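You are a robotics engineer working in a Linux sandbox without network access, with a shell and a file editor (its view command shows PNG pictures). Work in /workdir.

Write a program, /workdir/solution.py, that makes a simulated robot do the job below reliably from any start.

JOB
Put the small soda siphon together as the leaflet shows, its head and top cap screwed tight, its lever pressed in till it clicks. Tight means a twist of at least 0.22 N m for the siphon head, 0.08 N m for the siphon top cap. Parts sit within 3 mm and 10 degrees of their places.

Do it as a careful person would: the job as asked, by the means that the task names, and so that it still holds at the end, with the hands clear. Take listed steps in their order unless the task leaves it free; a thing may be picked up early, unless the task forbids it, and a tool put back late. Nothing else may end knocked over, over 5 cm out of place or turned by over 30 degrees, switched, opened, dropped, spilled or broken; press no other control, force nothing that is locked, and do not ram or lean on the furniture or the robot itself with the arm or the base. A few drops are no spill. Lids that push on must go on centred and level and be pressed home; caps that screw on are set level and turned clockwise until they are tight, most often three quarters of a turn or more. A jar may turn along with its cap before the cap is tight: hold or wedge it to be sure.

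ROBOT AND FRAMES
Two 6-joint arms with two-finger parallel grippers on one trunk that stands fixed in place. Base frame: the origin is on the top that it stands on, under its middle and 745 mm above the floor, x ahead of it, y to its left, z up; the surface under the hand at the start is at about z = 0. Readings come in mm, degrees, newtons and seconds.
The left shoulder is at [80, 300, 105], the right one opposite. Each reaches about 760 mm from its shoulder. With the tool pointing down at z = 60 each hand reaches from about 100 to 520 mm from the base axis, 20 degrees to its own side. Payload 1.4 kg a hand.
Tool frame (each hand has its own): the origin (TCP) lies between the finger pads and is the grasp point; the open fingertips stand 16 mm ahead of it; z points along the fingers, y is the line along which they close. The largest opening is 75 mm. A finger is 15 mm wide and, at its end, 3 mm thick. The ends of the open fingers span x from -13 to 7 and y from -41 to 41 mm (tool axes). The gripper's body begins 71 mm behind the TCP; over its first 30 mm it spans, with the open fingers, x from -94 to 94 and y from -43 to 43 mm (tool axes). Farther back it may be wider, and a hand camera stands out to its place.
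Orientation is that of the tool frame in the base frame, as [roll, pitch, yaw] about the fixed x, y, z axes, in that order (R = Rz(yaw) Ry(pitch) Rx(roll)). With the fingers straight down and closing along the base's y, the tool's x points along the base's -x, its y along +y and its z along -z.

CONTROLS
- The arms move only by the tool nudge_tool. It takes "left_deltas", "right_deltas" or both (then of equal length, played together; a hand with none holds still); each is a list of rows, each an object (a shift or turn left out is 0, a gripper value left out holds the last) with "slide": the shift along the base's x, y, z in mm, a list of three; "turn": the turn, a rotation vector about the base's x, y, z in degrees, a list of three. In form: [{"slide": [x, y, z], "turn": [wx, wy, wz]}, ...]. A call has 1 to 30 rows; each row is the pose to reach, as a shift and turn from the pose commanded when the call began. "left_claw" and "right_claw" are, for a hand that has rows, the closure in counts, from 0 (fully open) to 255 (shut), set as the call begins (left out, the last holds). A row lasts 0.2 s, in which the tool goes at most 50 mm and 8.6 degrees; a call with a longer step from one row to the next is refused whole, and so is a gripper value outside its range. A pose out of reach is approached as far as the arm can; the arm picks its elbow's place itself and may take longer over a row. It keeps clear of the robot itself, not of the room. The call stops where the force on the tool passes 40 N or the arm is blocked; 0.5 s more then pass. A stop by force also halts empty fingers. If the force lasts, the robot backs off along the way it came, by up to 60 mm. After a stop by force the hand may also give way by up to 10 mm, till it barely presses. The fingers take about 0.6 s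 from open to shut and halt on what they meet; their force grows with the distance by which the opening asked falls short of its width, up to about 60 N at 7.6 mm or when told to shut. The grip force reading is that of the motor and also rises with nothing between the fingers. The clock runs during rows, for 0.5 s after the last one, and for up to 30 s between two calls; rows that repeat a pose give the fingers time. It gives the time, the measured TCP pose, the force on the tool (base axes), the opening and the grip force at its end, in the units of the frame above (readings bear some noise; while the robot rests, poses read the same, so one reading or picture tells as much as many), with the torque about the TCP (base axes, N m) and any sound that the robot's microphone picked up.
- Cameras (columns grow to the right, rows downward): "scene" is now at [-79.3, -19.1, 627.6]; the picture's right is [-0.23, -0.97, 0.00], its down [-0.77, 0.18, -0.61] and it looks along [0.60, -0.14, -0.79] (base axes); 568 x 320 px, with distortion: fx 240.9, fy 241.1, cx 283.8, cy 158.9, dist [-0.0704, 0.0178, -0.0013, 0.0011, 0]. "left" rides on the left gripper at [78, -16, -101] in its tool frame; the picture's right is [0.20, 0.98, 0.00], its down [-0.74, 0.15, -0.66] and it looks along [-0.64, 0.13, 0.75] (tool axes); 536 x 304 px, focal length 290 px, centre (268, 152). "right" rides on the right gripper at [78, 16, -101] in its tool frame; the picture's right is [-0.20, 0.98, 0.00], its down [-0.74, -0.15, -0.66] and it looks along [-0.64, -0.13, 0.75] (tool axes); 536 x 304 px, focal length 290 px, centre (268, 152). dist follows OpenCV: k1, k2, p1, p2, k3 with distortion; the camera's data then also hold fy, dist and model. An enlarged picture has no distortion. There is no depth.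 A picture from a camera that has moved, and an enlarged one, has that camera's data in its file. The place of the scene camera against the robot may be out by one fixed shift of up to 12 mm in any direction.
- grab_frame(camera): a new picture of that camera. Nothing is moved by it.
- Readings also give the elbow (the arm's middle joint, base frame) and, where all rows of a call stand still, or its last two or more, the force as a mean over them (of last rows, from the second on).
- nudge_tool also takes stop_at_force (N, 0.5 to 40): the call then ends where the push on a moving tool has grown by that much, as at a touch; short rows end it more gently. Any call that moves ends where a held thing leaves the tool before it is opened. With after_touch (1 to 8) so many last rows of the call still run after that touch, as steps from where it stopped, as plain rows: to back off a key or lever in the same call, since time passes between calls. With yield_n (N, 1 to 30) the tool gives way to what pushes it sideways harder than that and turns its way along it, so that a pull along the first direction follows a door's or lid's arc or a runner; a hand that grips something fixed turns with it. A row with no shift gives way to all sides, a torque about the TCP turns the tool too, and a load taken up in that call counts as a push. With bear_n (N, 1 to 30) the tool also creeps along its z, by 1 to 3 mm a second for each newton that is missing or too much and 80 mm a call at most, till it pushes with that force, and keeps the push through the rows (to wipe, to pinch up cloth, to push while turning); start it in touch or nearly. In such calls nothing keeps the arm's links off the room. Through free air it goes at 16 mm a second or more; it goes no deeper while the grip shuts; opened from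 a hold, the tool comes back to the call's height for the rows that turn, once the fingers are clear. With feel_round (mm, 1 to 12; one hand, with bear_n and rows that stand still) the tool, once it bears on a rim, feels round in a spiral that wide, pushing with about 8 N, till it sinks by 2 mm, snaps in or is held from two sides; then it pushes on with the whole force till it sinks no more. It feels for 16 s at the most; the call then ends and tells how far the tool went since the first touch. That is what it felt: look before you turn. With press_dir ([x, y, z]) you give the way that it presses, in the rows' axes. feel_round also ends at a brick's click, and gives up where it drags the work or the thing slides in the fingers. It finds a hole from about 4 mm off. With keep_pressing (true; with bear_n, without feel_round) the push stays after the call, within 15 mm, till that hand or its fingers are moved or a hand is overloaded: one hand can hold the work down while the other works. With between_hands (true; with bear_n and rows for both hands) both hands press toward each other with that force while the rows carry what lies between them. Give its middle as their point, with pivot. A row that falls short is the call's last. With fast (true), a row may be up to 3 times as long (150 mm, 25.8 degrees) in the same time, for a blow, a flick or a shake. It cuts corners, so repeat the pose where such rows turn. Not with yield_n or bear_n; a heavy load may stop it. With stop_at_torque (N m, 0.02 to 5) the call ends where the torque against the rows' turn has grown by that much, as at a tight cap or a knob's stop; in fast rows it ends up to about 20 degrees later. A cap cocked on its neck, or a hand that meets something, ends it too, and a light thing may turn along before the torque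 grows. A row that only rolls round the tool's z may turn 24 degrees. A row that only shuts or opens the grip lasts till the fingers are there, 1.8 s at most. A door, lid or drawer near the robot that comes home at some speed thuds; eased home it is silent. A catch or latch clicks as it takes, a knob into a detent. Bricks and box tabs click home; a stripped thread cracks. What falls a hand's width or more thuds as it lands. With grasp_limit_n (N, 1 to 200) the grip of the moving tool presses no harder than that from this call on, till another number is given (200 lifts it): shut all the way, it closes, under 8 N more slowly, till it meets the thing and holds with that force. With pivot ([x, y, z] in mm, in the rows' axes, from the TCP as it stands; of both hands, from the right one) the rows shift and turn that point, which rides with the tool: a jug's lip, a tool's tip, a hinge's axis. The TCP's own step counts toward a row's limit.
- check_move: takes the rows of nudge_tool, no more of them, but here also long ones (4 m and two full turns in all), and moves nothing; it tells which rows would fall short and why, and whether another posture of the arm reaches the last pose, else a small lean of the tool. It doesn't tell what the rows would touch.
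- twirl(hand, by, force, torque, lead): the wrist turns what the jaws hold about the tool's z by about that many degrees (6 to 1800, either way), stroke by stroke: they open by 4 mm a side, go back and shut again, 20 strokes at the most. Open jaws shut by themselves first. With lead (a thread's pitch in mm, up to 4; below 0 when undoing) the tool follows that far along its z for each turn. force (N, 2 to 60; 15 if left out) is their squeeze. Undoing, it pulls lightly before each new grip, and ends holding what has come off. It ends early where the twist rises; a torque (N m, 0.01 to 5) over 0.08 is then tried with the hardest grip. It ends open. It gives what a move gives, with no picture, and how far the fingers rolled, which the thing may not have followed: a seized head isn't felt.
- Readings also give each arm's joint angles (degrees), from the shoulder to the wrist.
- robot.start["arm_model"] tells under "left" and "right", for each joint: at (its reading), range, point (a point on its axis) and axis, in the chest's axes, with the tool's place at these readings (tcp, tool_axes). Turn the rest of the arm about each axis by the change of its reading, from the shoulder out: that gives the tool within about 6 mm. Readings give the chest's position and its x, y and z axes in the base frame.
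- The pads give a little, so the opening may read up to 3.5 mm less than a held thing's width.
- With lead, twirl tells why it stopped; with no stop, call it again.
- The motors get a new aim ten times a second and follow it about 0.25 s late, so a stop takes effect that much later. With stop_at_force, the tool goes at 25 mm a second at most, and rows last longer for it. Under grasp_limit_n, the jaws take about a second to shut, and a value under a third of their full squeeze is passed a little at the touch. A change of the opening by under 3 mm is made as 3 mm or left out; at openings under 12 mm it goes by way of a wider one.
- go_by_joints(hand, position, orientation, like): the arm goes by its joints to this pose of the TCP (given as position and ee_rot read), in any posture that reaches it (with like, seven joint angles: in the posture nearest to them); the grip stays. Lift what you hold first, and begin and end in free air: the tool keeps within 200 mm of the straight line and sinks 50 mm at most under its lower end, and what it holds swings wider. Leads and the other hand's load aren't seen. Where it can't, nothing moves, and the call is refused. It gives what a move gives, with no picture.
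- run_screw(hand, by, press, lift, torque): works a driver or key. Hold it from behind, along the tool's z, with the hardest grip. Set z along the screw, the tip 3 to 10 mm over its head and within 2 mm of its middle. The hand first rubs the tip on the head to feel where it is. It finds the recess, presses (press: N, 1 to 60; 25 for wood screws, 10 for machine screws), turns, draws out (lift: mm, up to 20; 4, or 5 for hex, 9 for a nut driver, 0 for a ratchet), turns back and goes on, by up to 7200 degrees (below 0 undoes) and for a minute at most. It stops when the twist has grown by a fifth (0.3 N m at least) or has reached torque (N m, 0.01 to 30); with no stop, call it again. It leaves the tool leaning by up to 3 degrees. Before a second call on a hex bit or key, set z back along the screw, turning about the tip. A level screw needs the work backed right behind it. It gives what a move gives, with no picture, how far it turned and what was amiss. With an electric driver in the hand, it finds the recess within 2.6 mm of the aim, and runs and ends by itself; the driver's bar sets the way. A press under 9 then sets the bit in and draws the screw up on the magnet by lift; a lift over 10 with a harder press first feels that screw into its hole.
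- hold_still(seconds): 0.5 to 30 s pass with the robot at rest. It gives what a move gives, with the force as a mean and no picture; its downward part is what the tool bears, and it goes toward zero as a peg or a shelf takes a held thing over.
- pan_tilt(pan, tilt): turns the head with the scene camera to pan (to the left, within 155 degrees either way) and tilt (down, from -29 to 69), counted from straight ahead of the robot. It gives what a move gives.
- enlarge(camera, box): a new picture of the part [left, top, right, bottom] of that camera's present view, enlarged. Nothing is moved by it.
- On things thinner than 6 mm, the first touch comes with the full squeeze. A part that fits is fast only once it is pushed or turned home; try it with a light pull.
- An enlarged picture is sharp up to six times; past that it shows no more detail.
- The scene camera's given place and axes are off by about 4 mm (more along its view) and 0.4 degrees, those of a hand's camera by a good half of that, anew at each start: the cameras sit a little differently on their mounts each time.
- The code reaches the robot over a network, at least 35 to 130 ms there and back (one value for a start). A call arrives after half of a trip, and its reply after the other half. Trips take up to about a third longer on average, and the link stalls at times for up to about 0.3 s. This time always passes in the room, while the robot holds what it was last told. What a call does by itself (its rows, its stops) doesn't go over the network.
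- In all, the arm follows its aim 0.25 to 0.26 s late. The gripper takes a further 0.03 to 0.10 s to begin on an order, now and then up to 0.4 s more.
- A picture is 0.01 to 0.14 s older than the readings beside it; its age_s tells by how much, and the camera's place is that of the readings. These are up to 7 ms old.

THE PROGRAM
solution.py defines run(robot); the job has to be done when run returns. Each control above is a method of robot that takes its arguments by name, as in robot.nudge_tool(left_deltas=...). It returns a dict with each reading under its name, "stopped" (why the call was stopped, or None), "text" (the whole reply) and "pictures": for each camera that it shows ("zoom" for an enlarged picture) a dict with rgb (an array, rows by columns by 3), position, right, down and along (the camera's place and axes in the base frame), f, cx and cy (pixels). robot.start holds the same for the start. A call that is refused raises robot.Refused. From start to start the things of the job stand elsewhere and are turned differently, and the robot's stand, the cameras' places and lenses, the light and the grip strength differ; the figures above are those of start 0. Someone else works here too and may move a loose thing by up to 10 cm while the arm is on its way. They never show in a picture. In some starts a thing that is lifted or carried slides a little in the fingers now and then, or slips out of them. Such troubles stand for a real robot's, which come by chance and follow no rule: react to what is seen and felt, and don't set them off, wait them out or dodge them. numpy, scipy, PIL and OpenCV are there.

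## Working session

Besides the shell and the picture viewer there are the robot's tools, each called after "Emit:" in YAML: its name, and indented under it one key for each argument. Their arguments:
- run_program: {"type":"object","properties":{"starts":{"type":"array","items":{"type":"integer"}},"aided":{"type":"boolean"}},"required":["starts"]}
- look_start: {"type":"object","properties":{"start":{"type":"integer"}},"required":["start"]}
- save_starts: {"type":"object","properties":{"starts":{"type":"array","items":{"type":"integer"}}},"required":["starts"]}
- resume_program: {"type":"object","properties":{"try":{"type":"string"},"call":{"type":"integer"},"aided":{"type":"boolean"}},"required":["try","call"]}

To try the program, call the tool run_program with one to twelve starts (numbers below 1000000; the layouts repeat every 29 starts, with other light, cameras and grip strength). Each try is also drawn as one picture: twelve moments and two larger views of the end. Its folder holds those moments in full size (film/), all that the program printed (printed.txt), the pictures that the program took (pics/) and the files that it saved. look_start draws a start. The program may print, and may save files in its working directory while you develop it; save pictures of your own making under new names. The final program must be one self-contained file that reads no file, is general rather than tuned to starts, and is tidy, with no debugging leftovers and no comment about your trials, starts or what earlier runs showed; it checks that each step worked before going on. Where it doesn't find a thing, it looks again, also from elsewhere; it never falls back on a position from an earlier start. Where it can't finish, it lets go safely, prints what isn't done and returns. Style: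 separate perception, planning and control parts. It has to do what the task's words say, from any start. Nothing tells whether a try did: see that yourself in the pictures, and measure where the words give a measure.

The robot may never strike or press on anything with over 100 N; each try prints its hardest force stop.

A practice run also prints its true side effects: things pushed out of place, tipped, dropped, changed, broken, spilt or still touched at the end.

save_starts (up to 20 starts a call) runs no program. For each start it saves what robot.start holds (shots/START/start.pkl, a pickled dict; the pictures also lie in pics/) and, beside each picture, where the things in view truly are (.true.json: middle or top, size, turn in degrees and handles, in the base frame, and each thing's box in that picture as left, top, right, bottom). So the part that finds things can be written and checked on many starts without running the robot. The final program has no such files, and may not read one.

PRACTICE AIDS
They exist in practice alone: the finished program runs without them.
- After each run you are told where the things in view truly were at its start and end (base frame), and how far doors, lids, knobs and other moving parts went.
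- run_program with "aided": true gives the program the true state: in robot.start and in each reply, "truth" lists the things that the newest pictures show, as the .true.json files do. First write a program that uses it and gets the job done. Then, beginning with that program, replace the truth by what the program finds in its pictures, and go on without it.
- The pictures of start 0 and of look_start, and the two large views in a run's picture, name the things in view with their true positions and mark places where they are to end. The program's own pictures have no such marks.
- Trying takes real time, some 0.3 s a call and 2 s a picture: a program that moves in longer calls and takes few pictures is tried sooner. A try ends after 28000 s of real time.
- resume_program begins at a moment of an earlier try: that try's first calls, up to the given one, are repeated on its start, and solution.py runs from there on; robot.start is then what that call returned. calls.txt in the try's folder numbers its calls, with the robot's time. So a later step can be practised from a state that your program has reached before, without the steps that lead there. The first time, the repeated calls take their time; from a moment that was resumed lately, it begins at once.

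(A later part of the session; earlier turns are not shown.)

```bash
cd /workdir && cat src/f_sight.py src/n_siphon.py
```

```text
# =====================================================================================
# Perception: taking pictures and measuring in them
# =====================================================================================

def corners_of(balls):
    """Points that span some balls."""
    return (balls[:, None, :3] + balls[:, None, 3:] * np.vstack([np.eye(3), -np.eye(3)])).reshape(-1, 3)


class Eyes:
    """The three cameras. A hand's camera is placed by the calibration and by the look of its own fingers."""

    def __init__(self, link, hands, calibration, world):
        self.link, self.hands, self.calibration, self.world = link, hands, calibration, world
        self.whole = {name: View(picture) for name, picture in link.readings['pictures'].items()}
        self.mounts = {side: inv(link.poses[side]) @ self.whole[side].frame for side in SIDES}
        self.scene_shift, self.scene_marks = np.zeros(3), []

    def measure_mount(self, hand):
        """Find a camera's place on its hand from the open fingers. Tells whether they were seen well."""
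        view = View(self.link.call('grab_frame', camera=hand.side)['pictures'][hand.side], self.mounts[hand.side])
        shape = finger_shape(hand.opening, edges=True).around(view.eye)
        fits = [refine([view], shape, pose(start), np.eye(4), stiffness(2.5, 0.2, 0.2), (12, 8, 5, 3, 2, 1.5))
                for start in [(0, 0, 0), (3, 0, 3), (-3, 0, -3), (3, 0, -3), (-3, 0, 3)]]
        best = max(fits, key=lambda fit: fit.score)
        trace('mount', view, [(shape, best.T)], best)
        if best.score > 0.7:
            self.mounts[hand.side] = inv(best.T) @ view.frame
        return best.score > 0.7

    def camera(self, name):
        """A camera as it stands now, for working out what it would show."""
        if name in SIDES:
            self.whole[name].frame = self.hands[name].pose @ self.mounts[name]
        return self.whole[name]

    def commands(self, name, point):
        """Whether a camera has a point in view, with no arm in between."""
        camera = self.camera(name)
        arms = [hand.arm_balls(bare=True) for hand in self.hands.values() if hand.side != name]
        return camera.holds(camera.project(point), 8) and not Balls(np.vstack(arms)).hides(point[None], camera.eye)[0]

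    def picture(self, name, points=None, margin=0.0):
        """A new view, enlarged to show the points with a margin of so many millimetres."""
        box = None
        if points is not None:
            camera = self.camera(name)
            pixels = camera.project(points)
            scale = camera.scale(np.mean(points, 0))
            half = (pixels.max(0) - pixels.min(0)) / 2 + margin * scale
            half = camera.size / 2 * np.clip(np.max(2 * half / camera.size), max(scale, 1.0) / 6, 1)
            middle = np.clip((pixels.max(0) + pixels.min(0)) / 2, half, camera.size - half)
            if half[0] < 0.45 * camera.size[0]:
                box = [round(float(v), 1) for v in np.clip(np.r_[middle - half, middle + half], 0, np.tile(camera.size, 2))]
        reply = self.link.call('enlarge', camera=name, box=box) if box else self.link.call('grab_frame', camera=name)
        view = View(reply['pictures']['zoom' if box else name])
        if name in SIDES:
            view.frame = self.hands[name].pose @ self.mounts[name]
        else:
            view.frame = shifted(view.frame, self.scene_shift)
            self.whole[name] = self.whole[name] if box else view
        view.covers = [(finger_shape(hand.opening), hand.pose) for hand in sorted(self.hands.values(), key=lambda hand: hand.side != name)
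                       if hand.side == name or points is not None and norm(hand.pose[:3, 3] - np.mean(points, 0)) < 130]
        return view

    def note(self, thing, T, camera, view):
        """Take down where a search has found a thing."""
        if camera == 'scene':
            thing.place(T, self.scene_doubt)
            thing.scene_ray = view.eye - self.scene_shift, unit(apply(T, thing.shape.middle) - view.eye)
        else:
            shift, lean = self.calibration.doubt(camera, self.hands[camera].joints)
            thing.place(T, min(25.0, 4 + 2 * shift + math.radians(2 * lean) * norm(T[:3, 3] - view.eye)))
        thing.landmark = None

    @property
    def scene_doubt(self):
        return (18.0, 11.0, 8.0, 6.0)[min(len(self.scene_marks), 3)]

    def _follow_landmarks(self):
        """Bring the landmarks' things, the scene camera's place and the things that only it has seen up to date."""
        H, g = np.eye(3) / 9.0 ** 2, np.zeros(3)
        for (eye, ray), mark, height in self.scene_marks:
            weight = (np.eye(3) - np.outer(ray, ray)) / 3.0 ** 2
            H, g = H + weight, g + weight @ (np.append(self.calibration.landmarks[mark]['place'], height) - eye)
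        self.scene_shift = np.linalg.solve(H, g)
        for thing in self.world.loose():
            middle = apply(thing.T, thing.shape.middle)
            if thing.landmark is not None:
                thing.T = shifted(thing.T, np.append(self.calibration.landmarks[thing.landmark]['place'] - middle[:2], 0))
            elif thing.scene_ray is not None:
                eye, ray = thing.scene_ray[0] + self.scene_shift, thing.scene_ray[1]
                thing.T, thing.doubt = shifted(thing.T, eye + ray * (middle[2] - eye[2]) / ray[2] - middle), self.scene_doubt

    def sight(self, hand, thing, reach=None):
        """Find a thing on the table near where it was, with a hand's camera. Tells whether it was there."""
        slack = 2.5 * self.calibration.doubt(hand.side, hand.joints)[0]
        reach = thing.doubt + 4 + slack if reach is None else reach
        shape = self.world.siphon_shape() if thing is self.world.bottle else thing.shape
        balls = self.world.balls_of(thing)
        view = self.picture(hand.side, corners_of(balls[balls[:, 2] > balls[:, 2].max() - 70]), reach)
        if hand.load:
            view.covers.append((hand.load.shape, hand.pose @ hand.load.in_hand))
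        steady = thing.standing and thing.name not in ('tube', 'spring')
        middle, turns = apply(thing.T, shape.middle), (0,)
        if thing.doubt > 5 and thing.name == 'spring':
            turns = range(0, 360, 30)
        elif thing.doubt > 5 and not (thing.body.round and thing.standing):
            turns = (0, -8, 8, -16, 16)
        guesses = [turned(thing.T, rot_z(turn), middle) for turn in turns]
        sight = unit(middle - view.eye)
        K = stiffness(reach, 0.1 if thing.name == 'tube' and thing.standing else 4, 1 if thing is self.world.bottle else 20, rise=reach if steady or sight[2] > -0.5 else 0.1 + slack / 8)
        if not steady and sight[2] > -0.5:
            K[:3, :3] += np.outer(sight, sight) / (0.3 * thing.doubt) ** 2
        fit = locate([view], shape, guesses, reach, K, tries=8 if thing.name == 'spring' else 4)
        trace('sight ' + thing.name, view, [(shape, fit.T)], fit)
        if fit.score < (0.33 if thing.name in ('tube', 'spring') else 0.42):
            return False
        before, ray, mark = hand.pose, thing.scene_ray, None
        if steady:
            fit.covariance[:3, :3] += np.outer(middle - view.eye, middle - view.eye) * 0.006 ** 2
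            mark = self.calibration.add(hand.side, hand.joints, fit, shape.middle, thing.landmark)
        T = hand.pose @ inv(before) @ fit.T
        thing.place(T if mark is None and thing is not self.world.bottle else settled(thing.body, T), 1.0)
        if mark is not None and ray is not None and norm(apply(thing.T, shape.middle) - middle) < 30:
            self.scene_marks.append((ray, mark, thing.shape.middle[2]))
        thing.landmark, thing.dim, thing.tumbled = mark, False, False
        self._follow_landmarks()
        return True

    def glance(self, hand, thing):
        """Sight a thing if it lies well within the view of a hand's camera. Tells whether it was seen."""
        camera, middle = self.camera(hand.side), apply(thing.T, thing.shape.middle)
        fingers = Balls(moved_balls(hand.pose, hand.balls()))
        return (40 < camera.depth(middle) < 450 and camera.holds(camera.project(middle), 30)
                and not fingers.hides(middle[None], camera.eye)[0] and self.sight(hand, thing))

    def inspect(self, hand, reach=5.0):
        """Measure how a hand holds its load. Tells whether the load was seen."""
        thing, guess, across = hand.load, hand.pose @ hand.load.in_hand, hand.pose[:3, 1]
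        balls = moved_balls(guess, thing.body.balls)
        view = self.picture(hand.side, corners_of(balls[np.linalg.norm(balls[:, :3] - hand.pose[:3, 3], axis=1) < 75]), reach + 2)
        guesses = [turned(hand.pose @ thing.in_hand, rot(across * turn), hand.pose[:3, 3]) for turn in ((0, -6, 6) if reach < 8 else range(-36, 37, 6))]
        fit = locate([view], thing.shape, guesses, reach, stiffness(reach, 1.5, 5, across, rise=0.8))
        trace('inspect ' + thing.name, view, [(thing.shape, fit.T)], fit)
        seen = fit.score > (0.33 if thing.name in ('tube', 'spring') else 0.4)
        if seen:
            print('   in hand change', rotvec(inv(hand.pose) @ fit.T @ inv(thing.in_hand)), apply(inv(hand.pose) @ fit.T, thing.part.grip) - apply(thing.in_hand, thing.part.grip))
            thing.in_hand = inv(hand.pose) @ fit.T
        return seen

    def aligned(self, name, siphon, points, margin, covers=()):
        """A view of some points, its camera shifted so that it shows the siphon where that is reckoned to be; or None."""
        T, wide = self.world.bottle.T, self.scene_doubt + 3 if name == 'scene' else 4.0 + self.world.bottle.doubt
        if not self.commands(name, apply(T, siphon.middle - 4 * EZ)):
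            return None
        view = self.picture(name, points, max(wide, margin))
        fit = locate([view], siphon, [T], wide, stiffness(wide, 1, 3), covers)
        trace(f'siphon {name}', view, [(siphon, fit.T)], fit)
        if fit.count < 40 or fit.count * (fit.score - 0.32) < 5:
            return None
        move = apply(T, siphon.middle) - apply(fit.T, siphon.middle)
        view.frame = shifted(view.frame, move)
        if name in SIDES:
            view.covers[0] = view.covers[0][0], shifted(view.covers[0][1], move)
        return view

    def over_siphon(self, name, thing, guess, mouth, reach):
        """An aligned view of a part over the siphon's mouth, or None."""
        siphon, T = self.world.siphon_shape(thing.name), self.world.bottle.T
        low = apply(T, (0, 0, min(mouth, siphon.middle[2] + 3) - 20))
        top = guess[:3, 3] + EZ * max(55 if thing.name == 'tube' else 16, mouth + 12 - guess[2, 3])
        view = self.aligned(name, siphon.around(mouth * EZ), np.array([low, top]), reach, [(thing.shape, guess)])
        if view is not None:
            view.covers.append((siphon, T))
        return view

    def find_spout(self, cameras):
        """Measure which way the head's spout points. Tells whether the cameras showed that."""
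        bottle, head = self.world.bottle, self.world.bottle.T @ self.world.fitted['head']
        siphon, points = self.world.siphon_shape().around(215 * EZ), apply(head, np.vstack([50 * CIRCLE + 20 * EZ, 60 * EZ]))
        loads = [(hand.load.shape, hand.pose @ hand.load.in_hand) for hand in self.hands.values() if hand.load]
        views = list(filter(None, (self.aligned(name, siphon, points, 5.0, loads) for name in cameras)))
        for view in views:
            view.covers += loads + [(self.world.siphon_shape('head'), bottle.T)]
        fit = spin_search(views, SHAPES['spout'], head, SHAPES['head']) if views else None
        if fit is not None:
            bottle.T, bottle.oriented = pose(bottle.T[:3, 3], rot_z(heading(fit.T[:3, 0]))), True
        return fit is not None

    def compare(self, thing, views, guess, gate, reach):
        """A part's pose over the siphon, from the first two of some views that agree on it from different sides; or None."""
        spot = EZ * max(0.0, gate - 12 - guess[2, 3])
        shape, place, earlier = thing.shape.around(spot), apply(guess, spot), []
        for view in filter(None, views):
            sight = unit(place - view.eye)
            fit = locate([view], shape, [guess], reach, stiffness(reach, 2, 2, sight, rise=1.5))
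            trace('single', view, [(shape, fit.T)], fit)
            if fit.score < 0.3:
                continue
            weight = (np.eye(3) - np.outer(sight, sight)) / 0.3 ** 2
            pull = weight @ (apply(fit.T, spot) - place)
            for first, first_sight, first_weight, first_pull in earlier:
                if norm(cross(sight, first_sight)) > 0.5:
                    move = np.linalg.solve(weight + first_weight + np.diag([reach ** -2, reach ** -2, 1.5 ** -2]), pull + first_pull)
                    fit = refine([first, view], shape, shifted(guess, move), K=stiffness(1.5, 1.0, 3.0), reaches=(5, 3, 2, 1.5))
                    scores = [judge([one], shape, fit.T)[0] for one in (first, view)]
                    print('   compare', apply(fit.T, spot) - place, rotvec(fit.T[:3, :3] @ guess[:3, :3].T), np.array(scores))
                    if min(scores) > 0.3:
                        return fit.T
            earlier.append((view, sight, weight, pull))
        return None

    def seated(self, thing, cameras, guess):
        """The pose of a part that sits on the siphon's axis at about a guessed height, by the first camera that sees it; or None."""
        mouth = min(thing.part.gates[-1], guess[2, 3] + 10) if thing.name != 'tube' else thing.part.gates[0]
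        turns = range(0, 360, 30) if thing.name == 'spring' else (0,)
        for name in cameras:
            view = self.over_siphon(name, thing, guess, mouth, 14.0 if thing.name != 'head' else 30.0)
            if view is not None:
                shape = thing.shape.around(EZ * max(0.0, mouth - guess[2, 3]))
                fit = locate([view], shape, [guess @ pose(rotation=rot_z(turn)) for turn in turns], 6.0, stiffness(0.5, 1.5, 10, rise=6))
                trace('seated ' + thing.name, view, [(shape, fit.T)], fit)
                if fit.score > 0.4 and norm((apply(fit.T, shape.middle) - apply(guess, shape.middle))[:2]) < 3:
                    return fit.T
        return None


# =====================================================================================
# Control: putting a part into the siphon, and screwing it down
# =====================================================================================

class Mating:
    """A held part on its way into the siphon. Heights are those of its foot; the bias is how far it hangs from where it is reckoned."""

    def __init__(self, mover, hand, spin):
        self.mover, self.eyes, self.bottle = mover, mover.eyes, mover.world.bottle
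        self.hand, self.watcher, self.thing, self.part = hand, mover.partner(hand), hand.load, hand.load.part
        self.spin = spin
        self.top = self.part.gates[0] + 14
        steep = unit(apply(inv(self.thing.in_hand), self.eyes.mounts[hand.side][:3, 3]))[2] > 0.8
        self.cameras = (self.watcher.side, 'scene') if steep or self.part.name == 'tube' else (hand.side, self.watcher.side, 'scene')
        self.bias, self.offset, self.height, self.lag = np.zeros(3), np.zeros(3), self.top, np.zeros(6)

    def pose_at(self, height):
        return pose(self.bottle.T[:3, 3] + height * EZ, rot_z(self.spin))

    def tool(self, height):
        return shifted(self.pose_at(height), self.offset - self.bias) @ inv(self.thing.in_hand)

    @property
    def held(self):
        return shifted(self.hand.pose @ self.thing.in_hand, self.bias)

    @property
    def foot(self):
        return self.held[:3, 3] - self.bottle.T[:3, 3]

    @property
    def mouth(self):
        return self.pose_at(self.part.gates[0])[:3, 3]

    def present(self):
        """Bring the part over the siphon, and the other hand's camera to where it sees both from the side."""
        mover, eyes, hand = self.mover, self.eyes, self.hand
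        mover.go(hand, hand.joints_for(self.tool(self.top)))
        mover.check_load(hand)
        cameras = [name for name in self.cameras if name != self.watcher.side and eyes.commands(name, self.mouth)]
        seen = hand.side in cameras and eyes.sight(hand, self.bottle)
        if not (self.post_watcher(*cameras[:1]) and eyes.sight(self.watcher, self.bottle) or seen):
            self.bottle.suspect = True
            raise Trouble('the bottle is not where it was')

    def post_watcher(self, camera=None):
        """Take the other hand to a lookout across the view of a camera. Tells whether there is one."""
        watcher, blind = self.watcher, camera and heading(self.mouth - self.eyes.camera(camera).eye)
        for lookout in self.mover.planner.posts(self.hand, self.part, self.tool(self.part.release), blind)[:3]:
            watcher.open()
            if self.mover.drive(watcher, lookout.plan):
                return True
        return False

    def views(self, gate, reach):
        """Views of the part over a gate. If the cameras as they stand are not enough, the watcher goes round."""
        for name in self.cameras:
            yield self.eyes.over_siphon(name, self.thing, self.held, gate, reach)
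        if self.post_watcher(self.watcher.side):
            yield self.eyes.over_siphon(self.watcher.side, self.thing, self.held, gate, reach)

    def measure(self, gate, reach):
        """See from two sides how the part truly hangs over a gate. Tells whether that worked."""
        T = self.eyes.compare(self.thing, self.views(gate, reach), self.held, gate, reach)
        if T is None:
            return False
        held = self.hand.pose @ self.thing.in_hand
        turn = align(held[:3, 2], T[:3, 2]) if self.thing.body.round else T[:3, :3] @ held[:3, :3].T
        held = turned(held, turn, apply(held, self.part.grip))
        self.thing.in_hand, self.bias = inv(self.hand.pose) @ held, T[:3, 3] - held[:3, 3]
        print('  foot', self.foot, 'bias', self.bias)
        return True

    def sink(self, height, speed=6.0):
        """Straight down or up, allowing for the lag of the joints."""
        hand = self.hand
        path = [hand.joints_for(self.tool(z)) for z in np.linspace(self.height, height, 2 + int(abs(height - self.height) / 4))]
        self.height = height
        hand.require(hand.follow([hand.aim] + [q + hand.lead(q) + self.lag for q in path[1:]], speed))

    def hover(self, height, across):
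        """Come down to a height in free air, again and again till the joints' lag in sinking is learnt."""
        for attempt in range(8):
            self.sink(height + 8)
            self.sink(height)
            miss = self.foot - self.offset - height * EZ
            settled = norm(miss[:2]) < across * max(1.0, attempt / 4) and abs(miss[2]) < 1.8
            self.lag += (0.25 if settled else 0.6) * np.clip(self.hand.joints_for(self.tool(height)) - self.hand.joints, -1.0, 1.0)
            if settled:
                break
        print('  hover', attempt, self.foot)

    def descend(self, height, leeway=2.0):
        """Sink till the foot is at a height, pushing no more than gently. Tells whether it got about there."""
        self.sink(height, 6.0 if self.height - height < 40 else 10.0)
        if self.foot[2] > height + 1.0:
            self.sink(height - min(self.foot[2] - height, 3.0))
        state(self.hand, f'descend {height} foot {self.foot}')
        return self.foot[2] < height + leeway

    def insert(self):
        """Take the part down through its gates, to where it is let go."""
        gates = self.part.gates
        try:
            self.hover(gates[0] + 7, 3.0)
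            if not (self.measure(gates[0], 4.0) or self.measure(gates[0], 10.0)):
                raise Trouble(f'the {self.part.name} cannot be seen over the siphon')
            for gate, below in zip(gates, [gate + 4 for gate in gates[1:]] + [self.part.release]):
                self.pass_gate(gate, below)
            if self.part.name == 'lever':
                self.press_home()
        except Trouble:
            self.bottle.oriented = False
            self.hand.exert(self.part.weight, apply(self.thing.in_hand, self.thing.body.centre))
            self.height = self.foot[2]
            self.sink(self.top)
            raise

    def pass_gate(self, gate, below):
        """Line the part up over a gate and peck till it is through. Later rounds try a little to each side."""
        for attempt in range(6):
            self.offset = np.zeros(3)
            for _ in range(3):
                self.hover(gate + 3, 1.2)
                before = self.bias
                if not self.measure(gate, 3.0) or norm((self.bias - before)[:2]) < 1.2:
                    break
            self.offset = 0.8 * (attempt > 1) * direction(90 * attempt)
            for _ in range(3):
                self.hover(gate + 3, 0.6)
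                if self.descend(max(gate - 5, below)) and (below >= gate - 5 or self.descend(below, self.part.leeway)):
                    return
                self.bottle.landmark = None
        raise Trouble(f'the {self.part.name} does not go in')

    def press_home(self):
        """Push ever harder till there is a click."""
        link = self.mover.link
        link.heard = []
        for force in range(6, 32, 3):
            self.hand.exert(-force, self.part.depth)
            self.sink(self.part.seat)
            state(self.hand, f'press {force} foot {self.foot}')
            if link.heard:
                break
        self.hand.exert()
        self.sink(self.part.seat)
        if not link.heard:
            raise Trouble(f'the {self.part.name} does not click')

    def let_go(self):
        """Open the hand and draw it back."""
        hand = self.hand
        T = pose(self.mover.planner.site + EZ * (self.part.release if self.part.pitch else self.part.seat), rot_z(heading(self.held[:3, 0])))
        hand.relax()
        hand.open(self.part.opening)
        self.thing.shape, self.bottle.landmark = self.thing.body.shape, None
        self.mover.world.fit(self.thing, T)
        hand.line(backed(hand.pose, 35))


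class Turning:
    """A hand that turns a part on the siphon clockwise, in strokes from a first heading to a last one.
    With a holder on the bottle that screws the part down; without one, the whole siphon turns."""

    def __init__(self, mover, hand, part, first, last, holder=None):
        self.mover, self.world, self.hand, self.part, self.holder = mover, mover.world, hand, part, holder
        self.first, self.last, self.yaw = first, last, last

    @property
    def height(self):
        return self.world.fitted[self.part.name][2, 3]

    @property
    def twist(self):
        """The twist between the two hands: the mean of three rough readings."""
        return (self.hand.torque[2] - self.hand.effort(twisting=True)[3] - self.holder.torque[2]) / 3

    def tool(self, yaw):
        return self.mover.planner.turning_pose(self.part, self.height, yaw)

    def __enter__(self):
        hand, partner = self.hand, self.mover.partner(self.hand)
        hand.open(self.part.opening)
        if partner.idle:
            self.mover.rest(partner, hand.arm_balls(np.array([hand.joints_for(self.tool(yaw)) for yaw in np.linspace(self.first, self.last, 5)])))
        self.mover.go(hand, hand.joints_for(backed(self.tool(self.last), 35)))
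        self.mover.confirm(hand, self.world.bottle)
        if self.holder:
            self.mover.take_hold(self.holder)
        hand.line(self.tool(self.last))
        return self

    def __exit__(self, *_):
        self.hand.relax()
        self.hand.open(self.part.opening)
        self.hand.line(backed(self.hand.pose, 35))

    def wind_back(self):
        hand = self.hand
        hand.require(hand.sweep([self.tool(yaw) for yaw in np.linspace(self.yaw, self.first, 2 + int((self.first - self.yaw) / 3))]))
        self.yaw = self.first

    def stroke(self, span):
        """Grip, turn bit by bit and let go. Tells whether the part was so firm that the fingers slid on it."""
        hand, part, bottle = self.hand, self.part, self.world.bottle
        hand.reach(self.tool(self.first), part.depth, across=1.0, rise=1.5)
        if abs(hand.close(part.squeeze) - part.width + 1.5) > 2.7:
            raise Trouble(f'the grip on the {part.name} failed')
        start, centre, firm = hand.pose, apply(hand.pose, part.depth), False
        drop = min(part.pitch / 360, max(0.0, self.height - part.seat) / span) if self.holder else 0.0
        bottle.landmark, bottle.oriented = None, bottle.oriented and part.name != 'head'
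        hand.exert(-1.5, part.depth)
        twists = []
        for turns in np.array_split(np.linspace(0, span, 2 + int(span / 2))[1:], math.ceil(span / 37) if self.holder else 1):
            hand.require(hand.sweep([shifted(turned(start, rot_z(-turn), centre), -EZ * drop * turn) for turn in turns], turn=5.0))
            firm = self.holder is not None and self.twist > part.firm
            if self.holder: twists.append((self.twist, hand.torque[2], -hand.effort(twisting=True)[3], -self.holder.torque[2]))
            if firm:
                break
        turn = -rotvec(hand.pose[:3, :3] @ start[:3, :3].T)[2]
        print(f'stroke {part.name} h {self.height:.1f} turn {turn:.0f}', np.array(twists).ravel(), f'w {hand.opening}', bottle.T[:2, 3])
        hand.relax()
        hand.open(part.opening)
        self.yaw = self.first - turn
        self.world.fitted[part.name] = shifted(self.world.fitted[part.name], -EZ * drop * turn)
        if part.name == 'head' and not firm:
            bottle.T = bottle.T @ pose(rotation=rot_z(-turn))
        if self.holder:
            self.mover.follow_hold(self.holder)
        return firm

    def tighten(self):
        """Screw on till the fingers have slid in three strokes running. Tells whether it came to that."""
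        span, firm = self.first - self.last, 0
        for _ in range(5 + math.ceil(360 / span * (1.2 + (self.height - self.part.seat) / self.part.pitch))):
            self.wind_back()
            firm = firm + 1 if self.stroke(span) else 0
            if firm == 3:
                return True
        return False
```

```bash
cd /workdir && cat src/k_hand.py; cat o.sh lg.py
```

```text
# =====================================================================================
# Control: the link to the robot and the two hands
# =====================================================================================

class Trouble(Exception):
    """A step has gone wrong. It can be tried again after a new look."""


class Link:
    """The robot's tools, and the newest readings that they gave."""

    def __init__(self, robot):
        self.robot, self.heard = robot, []
        self.note(robot.start)

    def note(self, reply):
        self.readings = reply
        self.poses = {side: read_pose(side, reply) for side in SIDES}

    def call(self, tool, **arguments):
        try:
            reply = getattr(self.robot, tool)(**arguments)
        except self.robot.Refused as refusal:
            raise Trouble(f'{tool} was refused: {refusal}') from None
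        if 'clock' in reply:
            self.note(reply)
            reply['stopped'] = reply['stopped'] or next((line for line in reply['text'].splitlines() if 'out of reach' in line), None)
        if reply.get('heard'):
            self.heard.append(reply['heard'])
        return reply


def eased(costs):
    """Indices into a path, whose steps cost so many rows each, for rows that start and end gently."""
    total = np.cumsum(np.r_[0.0, costs])
    count = 1
    while True:
        k = np.arange(count) + 0.75
        rates = np.minimum(1.0, np.minimum(k, k[::-1]) / 2.0)
        if rates.sum() >= total[-1]:
            return np.interp(np.cumsum(rates) / rates.sum() * total[-1], total + 1e-9 * np.arange(len(total)), np.arange(len(total)))
        count += 1


class Hand:
    """An arm with its gripper. Poses are true ones, as far as the calibration knows; the aim is the joints' command."""

    PLAY = 0.11

    def __init__(self, link, model):
        self.link, self.model, self.side = link, model, model.side
        self.aim = self.read
        self.play = 0.0
        self.claw = 0
        self.load, self.width = None, 0.0
        self.push, self.push_point, self.twist = np.zeros(3), np.zeros(3), 0.0

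    @property
    def read(self):
        return inverse(self.side, self.link.poses[self.side])

    @property
    def joints(self):
        return self.read + (self.play, 0, 0, 0, 0, 0)

    @property
    def pose(self):
        return self.model.true_pose(self.joints)

    @property
    def opening(self):
        return self.link.readings[self.side + '_grip_width']

    @property
    def idle(self):
        return self.load is None and self.claw < 255

    @property
    def force(self):
        return np.array(self.link.readings[self.side + '_contact_force'], float)

    @property
    def torque(self):
        return np.array(self.link.readings[self.side + '_wrist_torque'], float)

    @property
    def lag(self):
        """How far the TCP is from where its aim should hold it: large where something is in the way."""
        return self.link.poses[self.side][:3, 3] - forward(self.side, self.aim - self.lead(self.read))[:3, 3]

    @property
    def hindrance(self):
        """How much of the lag is more than friction accounts for."""
        return norm(self.lag) - 7 - overreach(self.side, self.aim) / 20

    @property
    def strain(self):
        """How far the joints trail their aim, beyond what the hand's push accounts for."""
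        return self.aim - self.joints - self.lead(self.joints)

    def lead(self, joints):
        """How far the aim must be ahead of the soft joints for the hand's push and its twist about the upright."""
        if not self.push.any() and not self.twist:
            return np.zeros(6)
        return levers(self.side, joints, self.push_point) @ np.r_[self.push, 0, 0, self.twist] / JOINT_SPRING

    def exert(self, up=0.0, point=(0, 0, 0), twist=0.0):
        """From the next move on, push upward with so many newtons at a point of the tool's frame, and twist."""
        self.push, self.push_point, self.twist = up * EZ, np.array(point, float), twist

    def effort(self, point=(0, 0, 0), twisting=False):
        """The force with which a point of the tool's frame pushes on the room, and the twist, by the strain of the joints."""
        A = levers(self.side, self.read, point)[:, [0, 1, 2, 5] if twisting else [0, 1, 2]]
        strain = (self.aim - self.read) * JOINT_SPRING
        return np.linalg.lstsq(A / JOINT_FRICTION[:, None], strain / JOINT_FRICTION, rcond=None)[0]

    def balls(self, bare=False):
        """The balls of the hand and, unless it is taken bare, of its load."""
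        own = hand_balls(self.side, self.opening)
        return own if bare or self.load is None else np.vstack([own, moved_balls(self.load.in_hand, self.load.body.balls)])

    def arm_balls(self, joints=None, bare=False):
        """The balls of the whole arm as it stands, or in some postures."""
        centres, radii = arm_balls(self.model, self.joints if joints is None else joints, self.balls(bare))
        return np.c_[centres.reshape(-1, 3), np.tile(radii, len(centres))]

    def joints_for(self, T):
        joints = self.model.joints_for(T)
        if joint_margin(joints) < -1:
            raise Trouble(f'the {self.side} hand cannot reach its goal')
        return joints

    def send(self, aims, **options):
        """One call, with a row for each aim. Gives the reply."""
        start, before = forward(self.side, self.aim), self.read[0]
        rows = [{'slide': (T[:3, 3] - start[:3, 3]).tolist(), 'turn': rotvec(T[:3, :3] @ start[:3, :3].T).tolist()}
                for T in (forward(self.side, aim) for aim in aims)]
        reply = self.link.call('nudge_tool', **{self.side + '_deltas': rows}, **options)
        for swing in np.diff([before] + [aim[0] + before - self.aim[0] for aim in aims[:-1]] + [self.read[0]]):
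            self.play = float(np.clip(self.play - swing, -self.PLAY, self.PLAY))
        self.aim = self.read if reply['stopped'] or 'bear_n' in options else aims[-1]
        return reply

    def follow(self, path, speed=36.0, turn=7.5, **options):
        """Run through a dense path of aims at so many millimetres and degrees a row. Gives why it stopped, or None."""
        path = np.array(path)
        poses = [forward(self.side, aim) for aim in path]
        costs = np.array([max(np.divide(gap(a, b), (speed, turn))) for a, b in zip(poses, poses[1:])])
        costs = np.maximum(costs, np.abs(np.diff(path, axis=0)).max(1) / 10.0)
        calls = math.ceil(costs.sum() / 24 + 1e-6)
        ends = np.minimum(np.searchsorted(np.cumsum(costs), costs.sum() * np.arange(1, calls + 1) / calls) + 1, len(costs))
        for first, last in zip(np.r_[0, ends[:-1]], ends):
            at = first + eased(costs[first:last])
            stopped = self.send(np.stack([np.interp(at, np.arange(len(path)), q) for q in path.T], 1), **options)['stopped']
            if stopped:
                return stopped
        return None

    def require(self, stopped):
        if stopped:
            raise Trouble(f'the {self.side} hand was stopped: {stopped}')

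    def travel(self, corners, speed=36.0):
        """Follow a planned path through free air."""
        path = np.vstack([between_joints(a, b, 8.0)[1:] for a, b in zip(corners, corners[1:])])
        self.require(self.follow([self.aim] + [joints + self.lead(joints) for joints in path], speed))
        if self.hindrance > 2:
            self.send([self.aim])
        if self.hindrance > 2:
            self.aim = self.read
            raise Trouble(f'the {self.side} hand fell short of its goal')

    def sweep(self, poses, keep_lag=False, **options):
        """Go through closely spaced poses. The joints' present lag is kept, or fades out."""
        lag = self.strain
        fade = np.ones(len(poses)) if keep_lag else np.linspace(1, 0, len(poses) + 1)[1:]
        path = [self.joints_for(T) for T in poses]
        return self.follow([self.aim] + [q + self.lead(q) + lag * share for q, share in zip(path, fade)], **options)

    def line(self, goal, speed=12.0, keep_lag=False):
        start = self.pose
        count = 1 + int(max(np.divide(gap(start, goal), (5.0, 2.0))))
        self.require(self.sweep([blend(start, goal, (k + 1) / count) for k in range(count)], keep_lag, speed=speed, turn=5.0))

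    def miss(self, goal, point=(0, 0, 0)):
        """From a point of the tool's frame to where it would be with the hand at the goal."""
        return apply(goal, point) - apply(self.pose, point)

    def reach(self, goal, point=(0, 0, 0), across=0.6, rise=1.0, speed=12.0):
        """Go to a pose in a straight line, and creep till a point of the tool's frame is that near to its place.
        The joints stick and slip, so their lag is averaged over the tries, and the later tries ask for less."""
        if max(np.divide(gap(self.pose, goal), (4.0, 2.0))) > 1:
            self.line(goal, speed)
        joints, trim = self.joints_for(goal), 0.0
        for attempt in range(18):
            miss = self.miss(goal, point)
            if max(norm(miss[:2]) / across, abs(miss[2]) / rise, gap(self.pose, goal)[1] / 0.9) < max(1.0, attempt / 8):
                return
            if self.hindrance > 0:
                self.line(self.pose)
                break
            trim = (trim + self.strain) / 2
            self.require(self.send([joints + self.lead(joints) + trim + 0.3 * (joints - self.joints)])['stopped'])
        if norm(self.miss(goal, point)) > 4:
            raise Trouble(f'the {self.side} hand is held back')

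    def set_claw(self, counts, **options):
        self.claw = counts
        return self.send([self.aim], **{self.side + '_claw': counts}, **options)

    def relax(self, keep_weight=False):
        """Stop pushing, and stay."""
        if not (keep_weight and self.load):
            self.exert()
        self.line(self.pose, 8.0)

    def open(self, width=75.0):
        self.load = None
        self.exert()
        counts = round(255 * (1 - width / 75.0))
        if counts != self.claw:
            self.set_claw(counts, grasp_limit_n=200)

    def pinch(self, width):
        """Bring the fingers to an opening, as for a soft thing that any set force would crush."""
        self.open(width)
        self.send([self.aim])

    def close(self, force):
        """Shut the fingers with that force, and wait till they rest. Gives the opening."""
        self.set_claw(255, grasp_limit_n=force)
        for _ in range(4):
            before = self.opening
            self.send([self.aim])
            if abs(self.opening - before) < 0.5:
                break
        return self.opening
# o.sh [run] : condensed out.txt
d=/workdir/runs/$1; [ -n "$1" -a -d "$d" ] || d=$(ls -d /workdir/runs/${1:-}* | tail -1)
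cut -c1-${W:-170} $d/out.txt | grep -v "single\|# [0-9]* siphon\|examine\|gone \[\]\|mount"
# lg.py run t0 t1 : the moves between two clock times
import sys
from lib import *
for e in log(sys.argv[1]):
    if float(sys.argv[2])<=e['t']<=float(sys.argv[3]):
        a=e['aims'][-1]
        print(f"{e['t']:.1f} {e['side'][0]} n{len(e['aims'])} p",forward(e['side'],e['q'])[:3,3].round(0),'aim',a.round(0),'q-aim',(e['q']-a).round(1),'F',e['F'].round(0),e['stopped'] or '',e['o'] or '')
```

```bash
cd /workdir && cat src/g_collide.py; W=150 sh o.sh 059_start17 | sed -n '/DROPPING/,$p' | cut -c1-140 | head -50; python3 lg.py 059_start17 175 290 | cut -c1-220
```

```text
# =====================================================================================
# Planning: the arms as balls, the things round them as distance functions
# =====================================================================================

LINK_BALLS = [
    [(0, 0, 60, 40), (0, 0, 110, 34), (0, 0, 160, 34), (0, 0, 210, 42), (0, 0, 264, 50)],
    [(-55, 0, 10, 48), (-60, 0, 60, 40), (-60, 0, 110, 32), (-60, 0, 155, 30), (-60, 0, 200, 32), (-60, 0, 245, 42)],
    [(-10, 0, 35, 30), (-55, 0, 40, 28), (-62, 0, 74, 40)],
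    [(0, 0, 0, 33), (0, 0, 35, 31), (0, 0, 60, 30)],
]
FIRST_WRIST_BALL = len(LINK_BALLS[0]) + len(LINK_BALLS[1])
FIRST_HAND_BALL = sum(len(b) for b in LINK_BALLS)


def hand_balls(side, opening):
    """The gripper with its camera, in the tool's frame."""
    balls = [(x, y, -82, 20) for x in (-76, -44, -12) for y in (-26, 0, 26)]
    beside = -1 if side == 'left' else 1
    balls += [(x, beside * (x + 44) / 7.5, -112, r) for x, r in ((5, 14), (30, 13), (55, 13), (84, 20))]
    for s in (-1, 1):
        finger = [(x, 15, -55, 14) for x in (-79, -55, -30, -6)]
        finger += [(-47, 9, -38, 10), (-26, 9, -36, 11), (-3, 9, -36, 10), (-30, 5, -21, 7), (-15, 5, -20, 7), (0, 5, -20, 7)]
        finger += [(-17, 3, -6, 5), (-7, 3, -6, 5), (2, 3, -6, 5), (-10, 2, 4, 4), (3, 2, 4, 4), (-4, 1.5, 13, 2.5), (4.5, 1.5, 13, 2.5)]
        balls += [(x, s * (opening / 2 + y), z, r) for x, y, z, r in finger]
    return np.array(balls, float)


def moved_balls(T, balls):
    return np.c_[apply(T, balls[:, :3]), balls[:, 3]]


def _turns(angles, axis):
    c, s = np.cos(np.radians(angles)), np.sin(np.radians(angles))
    i, j = (axis + 1) % 3, (axis + 2) % 3
    R = np.zeros((len(angles), 3, 3))
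    R[:, axis, axis], R[:, i, i], R[:, j, j], R[:, i, j], R[:, j, i] = 1, c, c, -s, s
    return R


def arm_balls(model, joints, hand):
    """Centres (postures x balls x 3) and radii of an arm's balls, with those of its hand and load."""
    side, q = model.side, np.atleast_2d(joints) + model.offsets
    swing = _turns(q[:, 0], 2)
    R = [swing @ _turns(q[:, 1:k].sum(1), 1) for k in (2, 3, 4)]
    R.append(R[2] @ _turns(q[:, 4], 0) @ _turns(q[:, 5], 2))
    p = [ARM_BASE[side] + SHOULDER_OUT * swing[:, :, 0]]
    for turn, step in zip(R, ((0, 0, UPPER_ARM), (-60, 0, 245), (0, 0, WRIST_LINK), WRIST_TO_TCP)):
        p.append(p[-1] + turn @ np.array(step, float))
    groups = [np.array(b, float) for b in LINK_BALLS] + [moved_balls(model.tool, hand)]
    centres = [at[:, None] + b[:, :3] @ turn.transpose(0, 2, 1) for at, turn, b in zip(p, R + R[-1:], groups)]
    return apply(model.base, np.concatenate(centres, 1)), np.concatenate([b[:, 3] for b in groups])


class Column:
    """An upright cylinder."""

    def __init__(self, at, radius, top, foot=-50.0):
        self.at, self.radius, self.top, self.foot = np.array(at[:2], float), radius, top, foot

    def distance(self, p):
        out = np.hypot(p[..., 0] - self.at[0], p[..., 1] - self.at[1]) - self.radius
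        up = np.maximum(p[..., 2] - self.top, self.foot - p[..., 2])
        return np.where((out > 0) & (up > 0), np.hypot(out, up), np.maximum(out, up))


class Planes:
    """A convex solid, given by its faces' outward normals and offsets."""

    def __init__(self, planes, T=None):
        self.planes = np.array(planes, float).reshape(-1, 4) @ (np.eye(4) if T is None else inv(T))

    def distance(self, p):
        return (p @ self.planes[:, :3].T + self.planes[:, 3]).max(-1)


class Slab:
    def __init__(self, middle, halves):
        self.middle, self.halves = np.array(middle, float), np.array(halves, float)

    def distance(self, p):
        beyond = np.abs(p - self.middle) - self.halves
        return np.linalg.norm(np.maximum(beyond, 0), axis=-1) + np.minimum(beyond.max(-1), 0)


class Balls:
    def __init__(self, balls):
        balls = np.array(balls, float)
        self.centres, self.radii = balls[:, :3], balls[:, 3]

    def distance(self, p):
        flat = p.reshape(-1, 3)
        square = (flat * flat).sum(1)[:, None] - 2 * flat @ self.centres.T + (self.centres ** 2).sum(1)
        return (np.sqrt(np.maximum(square, 0)) - self.radii).min(1).reshape(p.shape[:-1])

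    def hides(self, points, eye):
        lengths = np.linalg.norm(points - eye, axis=1)[:, None]
        along = (points - eye) / lengths @ (self.centres - eye).T
        beside = ((self.centres - eye) ** 2).sum(1) - along ** 2
        return np.any((beside < self.radii ** 2) & (along > self.radii) & (along < lengths - self.radii), 1)


TRUNK = [Column((0, 0), 48, 60), Balls([(-z / 8, 0, z, 32) for z in range(60, 660, 30)])]
BASE_COLUMN = {side: Column(ARM_BASE[side], 50, 140) for side in SIDES}
BASE_BLOCK = {side: Slab(ARM_BASE[side] * (1, 1, 0), (36, 102, 55)) for side in SIDES}


def self_clearance(side, centres, radii):
    """How far an arm's wrist and hand stay from its own base and upper arm."""
    ends, sizes = centres[:, FIRST_WRIST_BALL + 1:], radii[FIRST_WRIST_BALL + 1:]
    upper = len(LINK_BALLS[0])
    between = np.linalg.norm(ends[:, :, None] - centres[:, None, :upper], axis=3) - radii[:upper]
    return (np.minimum(between.min(2), BASE_COLUMN[side].distance(ends)) - sizes).min(1)


def swing_radius(joints):
    """How far the wrist is in front of the axis about which the arm swings. Near that axis the arm cannot be steered."""
    upper, fore, link = np.radians(np.cumsum(np.atleast_2d(joints)[:, 1:4], 1)).T
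    return SHOULDER_OUT + UPPER_ARM * np.sin(upper) + FOREARM * np.sin(fore - math.radians(FOREARM_BEND)) + WRIST_LINK * np.sin(link)


class Space:
    """What one arm, with the balls of its hand and load, has to keep clear of. Obstacles come as (obstacle, margin)."""

    def __init__(self, model, hand, obstacles):
        self.model, self.hand, self.obstacles = model, hand, obstacles

    def gaps(self, joints):
        """For each posture and obstacle: the free distance beyond the margin. The arm itself is the last obstacle."""
        centres, radii = arm_balls(self.model, joints, self.hand)
        found = [(obstacle.distance(centres) - radii).min(1) - margin for obstacle, margin in self.obstacles]
        own = np.minimum(self_clearance(self.model.side, centres, radii) - 11, swing_radius(joints) - 35)
        return np.stack(found + [own], 1)

    def clearance(self, joints):
        return self.gaps(joints).min(1)


JOINT_SWEEP = np.array([8.0, 8.0, 7.0, 4.5, 3.5, 2.5])


def between_joints(a, b, step=14.0):
    n = max(1, math.ceil(norm((b - a) * JOINT_SWEEP) / step))
    return a + (b - a) * np.linspace(0, 1, n + 1)[:, None]


def plan_path(space, start, goal, margin, effort=500):
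    """Corners of a path in the joints that keeps the margin, or near its ends as much as these do; None if there is none."""
    ends = np.array([start, goal])
    slack = np.minimum(space.gaps(ends), margin) - 2.0

    def free(a, b):
        q = between_joints(a, b)
        away = np.linalg.norm((q[:, None] - ends) * JOINT_SWEEP, axis=2)
        needed = np.minimum((slack + 0.08 * np.maximum(away - 20, 0)[:, :, None]).min(1), margin)
        return bool(np.all(space.gaps(q) >= needed))

    if free(start, goal):
        return [start, goal]
    rng = np.random.default_rng(int(abs(start.sum() * 100)))
    low, high = JOINT_LOW + 4, JOINT_HIGH - 4
    low[2] = 30.0
    trees = [([start], [-1]), ([goal], [-1])]

    def grow(tree, target, stride):
        nodes, parents = tree
        i = int(np.argmin(np.linalg.norm((np.array(nodes) - target) * JOINT_SWEEP, axis=1)))
        length = norm((target - nodes[i]) * JOINT_SWEEP)
        new = target if length <= stride else nodes[i] + (target - nodes[i]) * stride / length
        if not free(nodes[i], new):
            return None
        nodes.append(new)
        parents.append(i)
        return new

    def branch(tree):
        nodes, parents = tree
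        chain = [len(nodes) - 1]
        while parents[chain[-1]] >= 0:
            chain.append(parents[chain[-1]])
        return [nodes[i] for i in chain]

    for turn in range(effort):
        centre = start + (goal - start) * rng.random() + (0, -15, -10, 0, 0, 0)
        sample = np.clip(centre + rng.normal(size=6) * (15 + 0.12 * turn), low, high)
        new = grow(trees[turn % 2], sample, 260.0)
        if new is not None and grow(trees[1 - turn % 2], new, 1e9) is not None:
            path = branch(trees[0])[::-1] + branch(trees[1])[1:]
            for _ in range(25):
                dense = np.vstack([between_joints(a, b, 60.0)[:-1] for a, b in zip(path, path[1:])] + [goal])
                owner = np.concatenate([np.full(len(between_joints(a, b, 60.0)) - 1, k) for k, (a, b) in enumerate(zip(path, path[1:]))])
                i, j = np.sort(rng.integers(0, len(owner), 2))
                if owner[i] < owner[j] and free(dense[i], dense[j]):
                    path = path[:owner[i] + 1] + [dense[i], dense[j]] + path[owner[j] + 1:]
            return path
    return None
DROPPING seal [370.16 -95.22 359.77]
  SOUND 76 thud, thud, thud
Trouble: dropped on purpose: seal
  # 34 inspect seal 0.04 n256 [ 360.5  -105.14  364.2 ] axis [-22.8  -15.96]
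  # 35 inspect seal 0.06 n158 [ 333.87 -126.4   381.08] axis [-37.84 -31.36]
  # 40 sight seal 0.20 n124 [  61.38 -141.52   -6.53] axis [ 2.14 -0.08]
Trouble: the right hand fell short of its goal
Trouble: the right hand fell short of its goal
Trouble: there is no way to grip the seal
  gone ['seal', 'seal']
  STOPPED 231 stopped in row 10 (right hand): the force on the tool passed its limit at 40 N (the readings are from after the stop); the com
Trouble: the right hand was stopped: stopped in row 10 (right hand): the force on the tool passed its limit at 40 N (the readings are from a
Not done: put the seal in place; put the tube in place; put the head in place; screw the head tight; put the plunger in place; put the lever
175.3 l n23 p [223. 402. 165.] aim [ 31. -26. 116.  70.  -1.  -0.] q-aim [-0.2  0.1 -0.2  0.3  0.2  0.3] F [-3. -0. -3.]  
177.5 l n7 p [392. 422. 166.] aim [19. 10. 85. 65. -0.  3.] q-aim [ 0.1 -0.9  1.2 -0.5 -0.3 -0.3] F [-5. -1. -3.]  
181.0 r n13 p [ 245. -401.  187.] aim [-30. -23. 115.  71.   1.  -1.] q-aim [ 0.8 -2.1 -4.1 -2.1 -1.   0.3] F [ 3.  2. 18.]  
181.8 r n1 p [ 245. -401.  187.] aim [-30. -23. 115.  71.   1.  -1.] q-aim [ 0.9 -2.2 -3.9 -2.3 -1.1  0.2] F [ 1.  4. 17.]  
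182.8 l n2 p [392. 423. 166.] aim [20.  9. 86. 64. -1.  3.] q-aim [ 0.1 -0.   0.  -0.   0.   0.1] F [0. 0. 1.]  
183.6 r n1 p [ 246. -402.  186.] aim [-29. -25. 111.  69.  -0.  -1.] q-aim [-0.2 -0.   0.1 -0.4 -0.  -0.2] F [ 1.  5. 18.]  
187.7 l n13 p [289. 301. 500.] aim [  0. -14.  40.  80.  -0.   0.] q-aim [ 0.3  1.2 -2.1  1.3  0.3  0.1] F [0. 2. 8.]  
190.7 r n12 p [ 270. -297.  468.] aim [ -0. -14.  40.  80.  -0.  -0.] q-aim [ 4.9 -0.4  0.9  7.8  5.8  2.8] F [ 0. -0. -7.]  
191.5 r n1 p [ 270. -297.  468.] aim [ -0. -14.  40.  80.  -0.  -0.] q-aim [ 5.  -0.4  0.8  7.8  6.   2.9] F [ 1. -0. -1.]  
192.3 l n1 p [290. 301. 500.] aim [  0. -13.  38.  81.   0.   0.] q-aim [ 0.2  0.3 -0.5  0.1  0.4  0.1] F [1. 3. 8.]  
193.1 r n1 p [ 270. -297.  469.] aim [  5. -14.  41.  88.   6.   3.] q-aim [-0.5 -0.2  0.3 -0.2 -0.8 -0.3] F [0. 4. 4.]  
195.2 r n3 p [ 286. -298.  501.] aim [  0. -14.  40.  80.   0.   0.] q-aim [ 1.4  1.6 -3.8  2.5  1.4  0.2] F [-0.  2. -1.]  
200.4 l n16 p [268.  29. 143.] aim [-48.  -4. 108.  47.  19.  36.] q-aim [ 0.2 -0.  -0.8  0.6 -0.  -0.2] F [ 3. -1.  2.]  
206.0 l n19 p [544. 428. 145.] aim [19. 43. 43. 74. 26. 59.] q-aim [-0.1 -1.1  1.1 -0.8 -0.3 -0.1] F [-11.  -5.  -5.]  
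208.3 l n2 p [544. 428. 143.] aim [19. 42. 44. 74. 25. 59.] q-aim [-0.1 -0.1  0.5 -0.3  0.1 -0. ] F [13.  6.  5.]  
209.3 r n2 p [ 284. -298.  505.] aim [  1. -12.  36.  82.   1.   0.] q-aim [ 0.4  2.3 -5.   2.8  0.3  0.1] F [ 1. -0.  4.]  
214.4 l n15 p [286. 301. 503.] aim [  0. -14.  40.  80.   0.   0.] q-aim [ 0.6  1.1 -3.   1.5  0.6  0.5] F [-0. -3.  0.]  
215.6 r n3 p [ 286. -298.  501.] aim [  0. -14.  40.  80.   0.   0.] q-aim [ 1.6  1.2 -3.   2.   1.5  0.3] F [0. 1. 3.]  
220.8 l n16 p [266.  30. 141.] aim [-48.  -4. 108.  47.  19.  36.] q-aim [ 0.  -0.3 -0.   0.1 -0.2 -0.2] F [-4.  4. -4.]  
226.1 l n19 p [545. 426. 147.] aim [19. 43. 43. 74. 26. 59.] q-aim [-0.4 -1.2  1.  -0.6 -0.1 -0.2] F [4. 2. 3.]  
231.5 l n18 p [254.  59. 166.] aim [-51.  -1.  97.  64.   2.   7.] q-aim [ 0.1  0.6 -1.   0.7  0.3  0.2] F [ 1. -2.  1.]  
235.3 l n15 p [288. 299. 499.] aim [ -0. -14.  40.  80.   0.   0.] q-aim [-0.7  0.2 -0.4  0.5 -0.7  0.1] F [-1. -1.  3.]  
238.9 r n15 p [404. -40. 164.] aim [37. 33. 53. 77.  2.  6.] q-aim [ 0.  -0.4 -0.4  0.6 -0.2  0.1] F [8. 5. 5.]  
243.1 l n17 p [137.  65. 164.] aim [-72. -14. 108.  68.   8.  30.] q-aim [ 0.4  0.3 -0.3  0.1  0.   0.1] F [ 2. -1.  1.]  
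247.1 l n14 p [218. 232. 163.] aim [-24. -31. 118.  72.  -3. -10.] q-aim [-0.6  0.2 -0.2 -0.  -0.  -0. ] F [3. 0. 5.]  
249.6 l n7 p [397. 190. 164.] aim [-19.  10.  84.  67. -10. -34.] q-aim [-0.2 -0.6  0.9 -0.6  0.1  0.2] F [-5.  1. -4.]  
253.4 l n13 p [289. 300. 497.] aim [ -0. -14.  40.  80.  -0.  -0.] q-aim [ 0.  -0.3  1.  -0.4 -0.  -0.2] F [ 0. -1. -3.]  
256.4 r n12 p [119. 137. 168.] aim [82. 36. 48. 79. -3. -9.] q-aim [ 0.1  0.5 -2.   1.5  0.4  0.2] F [ 0. -1. -1.]  
260.3 r n15 p [ 217. -239.  160.] aim [ 21. -28. 118.  74.   1.   5.] q-aim [ 0.4  0.5 -0.8  0.7 -0.2 -0.1] F [3. 2. 3.]  
262.4 r n7 p [ 395. -239.  161.] aim [10. 10. 86. 68. -1. -6.] q-aim [ 0.5 -0.4 -0.2  0.7  0.3  0.3] F [-6. -0. -5.]  
265.8 r n13 p [ 287. -300.  500.] aim [  0. -14.  40.  80.  -0.  -0.] q-aim [ 0.6  1.3 -2.7  1.9  0.6 -0.2] F [ 0.  2. -3.]  
270.7 l n21 p [ 109. -152.  171.] aim [-84.  36.  47.  76.   1.   4.] q-aim [ 0.1 -1.2  1.3 -0.9  0.4 -0. ] F [1. 1. 1.]  
276.9 l n24 p [225. 403. 165.] aim [ 31. -26. 116.  70.  -1.  -0.] q-aim [-0.6  0.  -0.1 -0.2 -0.1  0.3] F [3. 3. 5.]  
279.0 l n7 p [394. 421. 167.] aim [19. 10. 85. 65. -0.  3.] q-aim [-0.1 -0.6  0.7 -0.3 -0.4 -0.5] F [-6. -2. -4.]  
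281.9 r n13 p [ 287. -381.  277.] aim [-30. -23. 115.  71.   1.  -1.] q-aim [ 10.1   3.6 -26.6   5.2  -0.5   0.3] F [ 0.  0. -2.] stopped in row 10 (right hand): the force on the tool passed its limit at 40 N (the readin
285.3 l n13 p [288. 300. 499.] aim [  0. -14.  40.  80.  -0.   0.] q-aim [-1.7  0.  -0.1  0.1 -2.7 -1. ] F [ 1. -3. -6.]  
287.8 r n9 p [ 290. -300.  501.] aim [ -0. -14.  40.  80.   0.  -0.] q-aim [ 0.2  0.4 -0.6 -0.1  0.3  0.1] F [ -0.  -3. -11.]  
```

```bash
cd /workdir && cat lib.py; ls runs/059_start17 | head -30; ls runs/059_start17/pics | head -12; ls shots | head -40
```

```text
import glob, pickle, os, numpy as np
_src = ''.join(open(f).read() for f in sorted(glob.glob('/workdir/src/[a-w]_*.py')))
exec(_src)
np.set_printoptions(precision=2, suppress=True, linewidth=200)
def trace(*a, **k): pass
def rundir(r='-'): return sorted(glob.glob('/workdir/runs/*'))[-1] if r == '-' else sorted(glob.glob(f'/workdir/runs/{r}*'))[0]
def log(r='-'):
    out = []
    with open(rundir(r) + '/log.pkl', 'rb') as f:
        while True:
            try: out.append(pickle.load(f))
            except EOFError: return out
def tview(r, n):
    d = pickle.load(open(f'{rundir(r)}/tr/{n:03d}.pkl', 'rb'))
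    v = View(dict(rgb=d['rgb'], f=d['f'][0], fy=d['f'][1], cx=d['centre'][0] + .5, cy=d['centre'][1] + .5, dist=d['dist']), d['frame'])
    return v, d
class _U(pickle.Unpickler):
    def persistent_load(s, k): return None if k[0] == 'robot' else {'cls': globals(), 'part': PARTS, 'body': BODIES, 'shape': SHAPES}[k[0]][k[1]]
def ck(r, k): return _U(open(f'{rundir(r)}/ck_{k}.pkl', 'rb')).load()[0]
calls.txt
ck_1.pkl
ck_2.pkl
film
film.png
log.pkl
out.txt
pics
printed.txt
solution.py
tr
000_left.json
000_left.png
000_right.json
000_right.png
000_scene.json
000_scene.png
002_left.json
002_left.png
005_right.json
005_right.png
010_scene.json
010_scene.png
0
1
10
11
12
13
14
15
16
17
18
19
2
3
4
5
6
7
8
9
```

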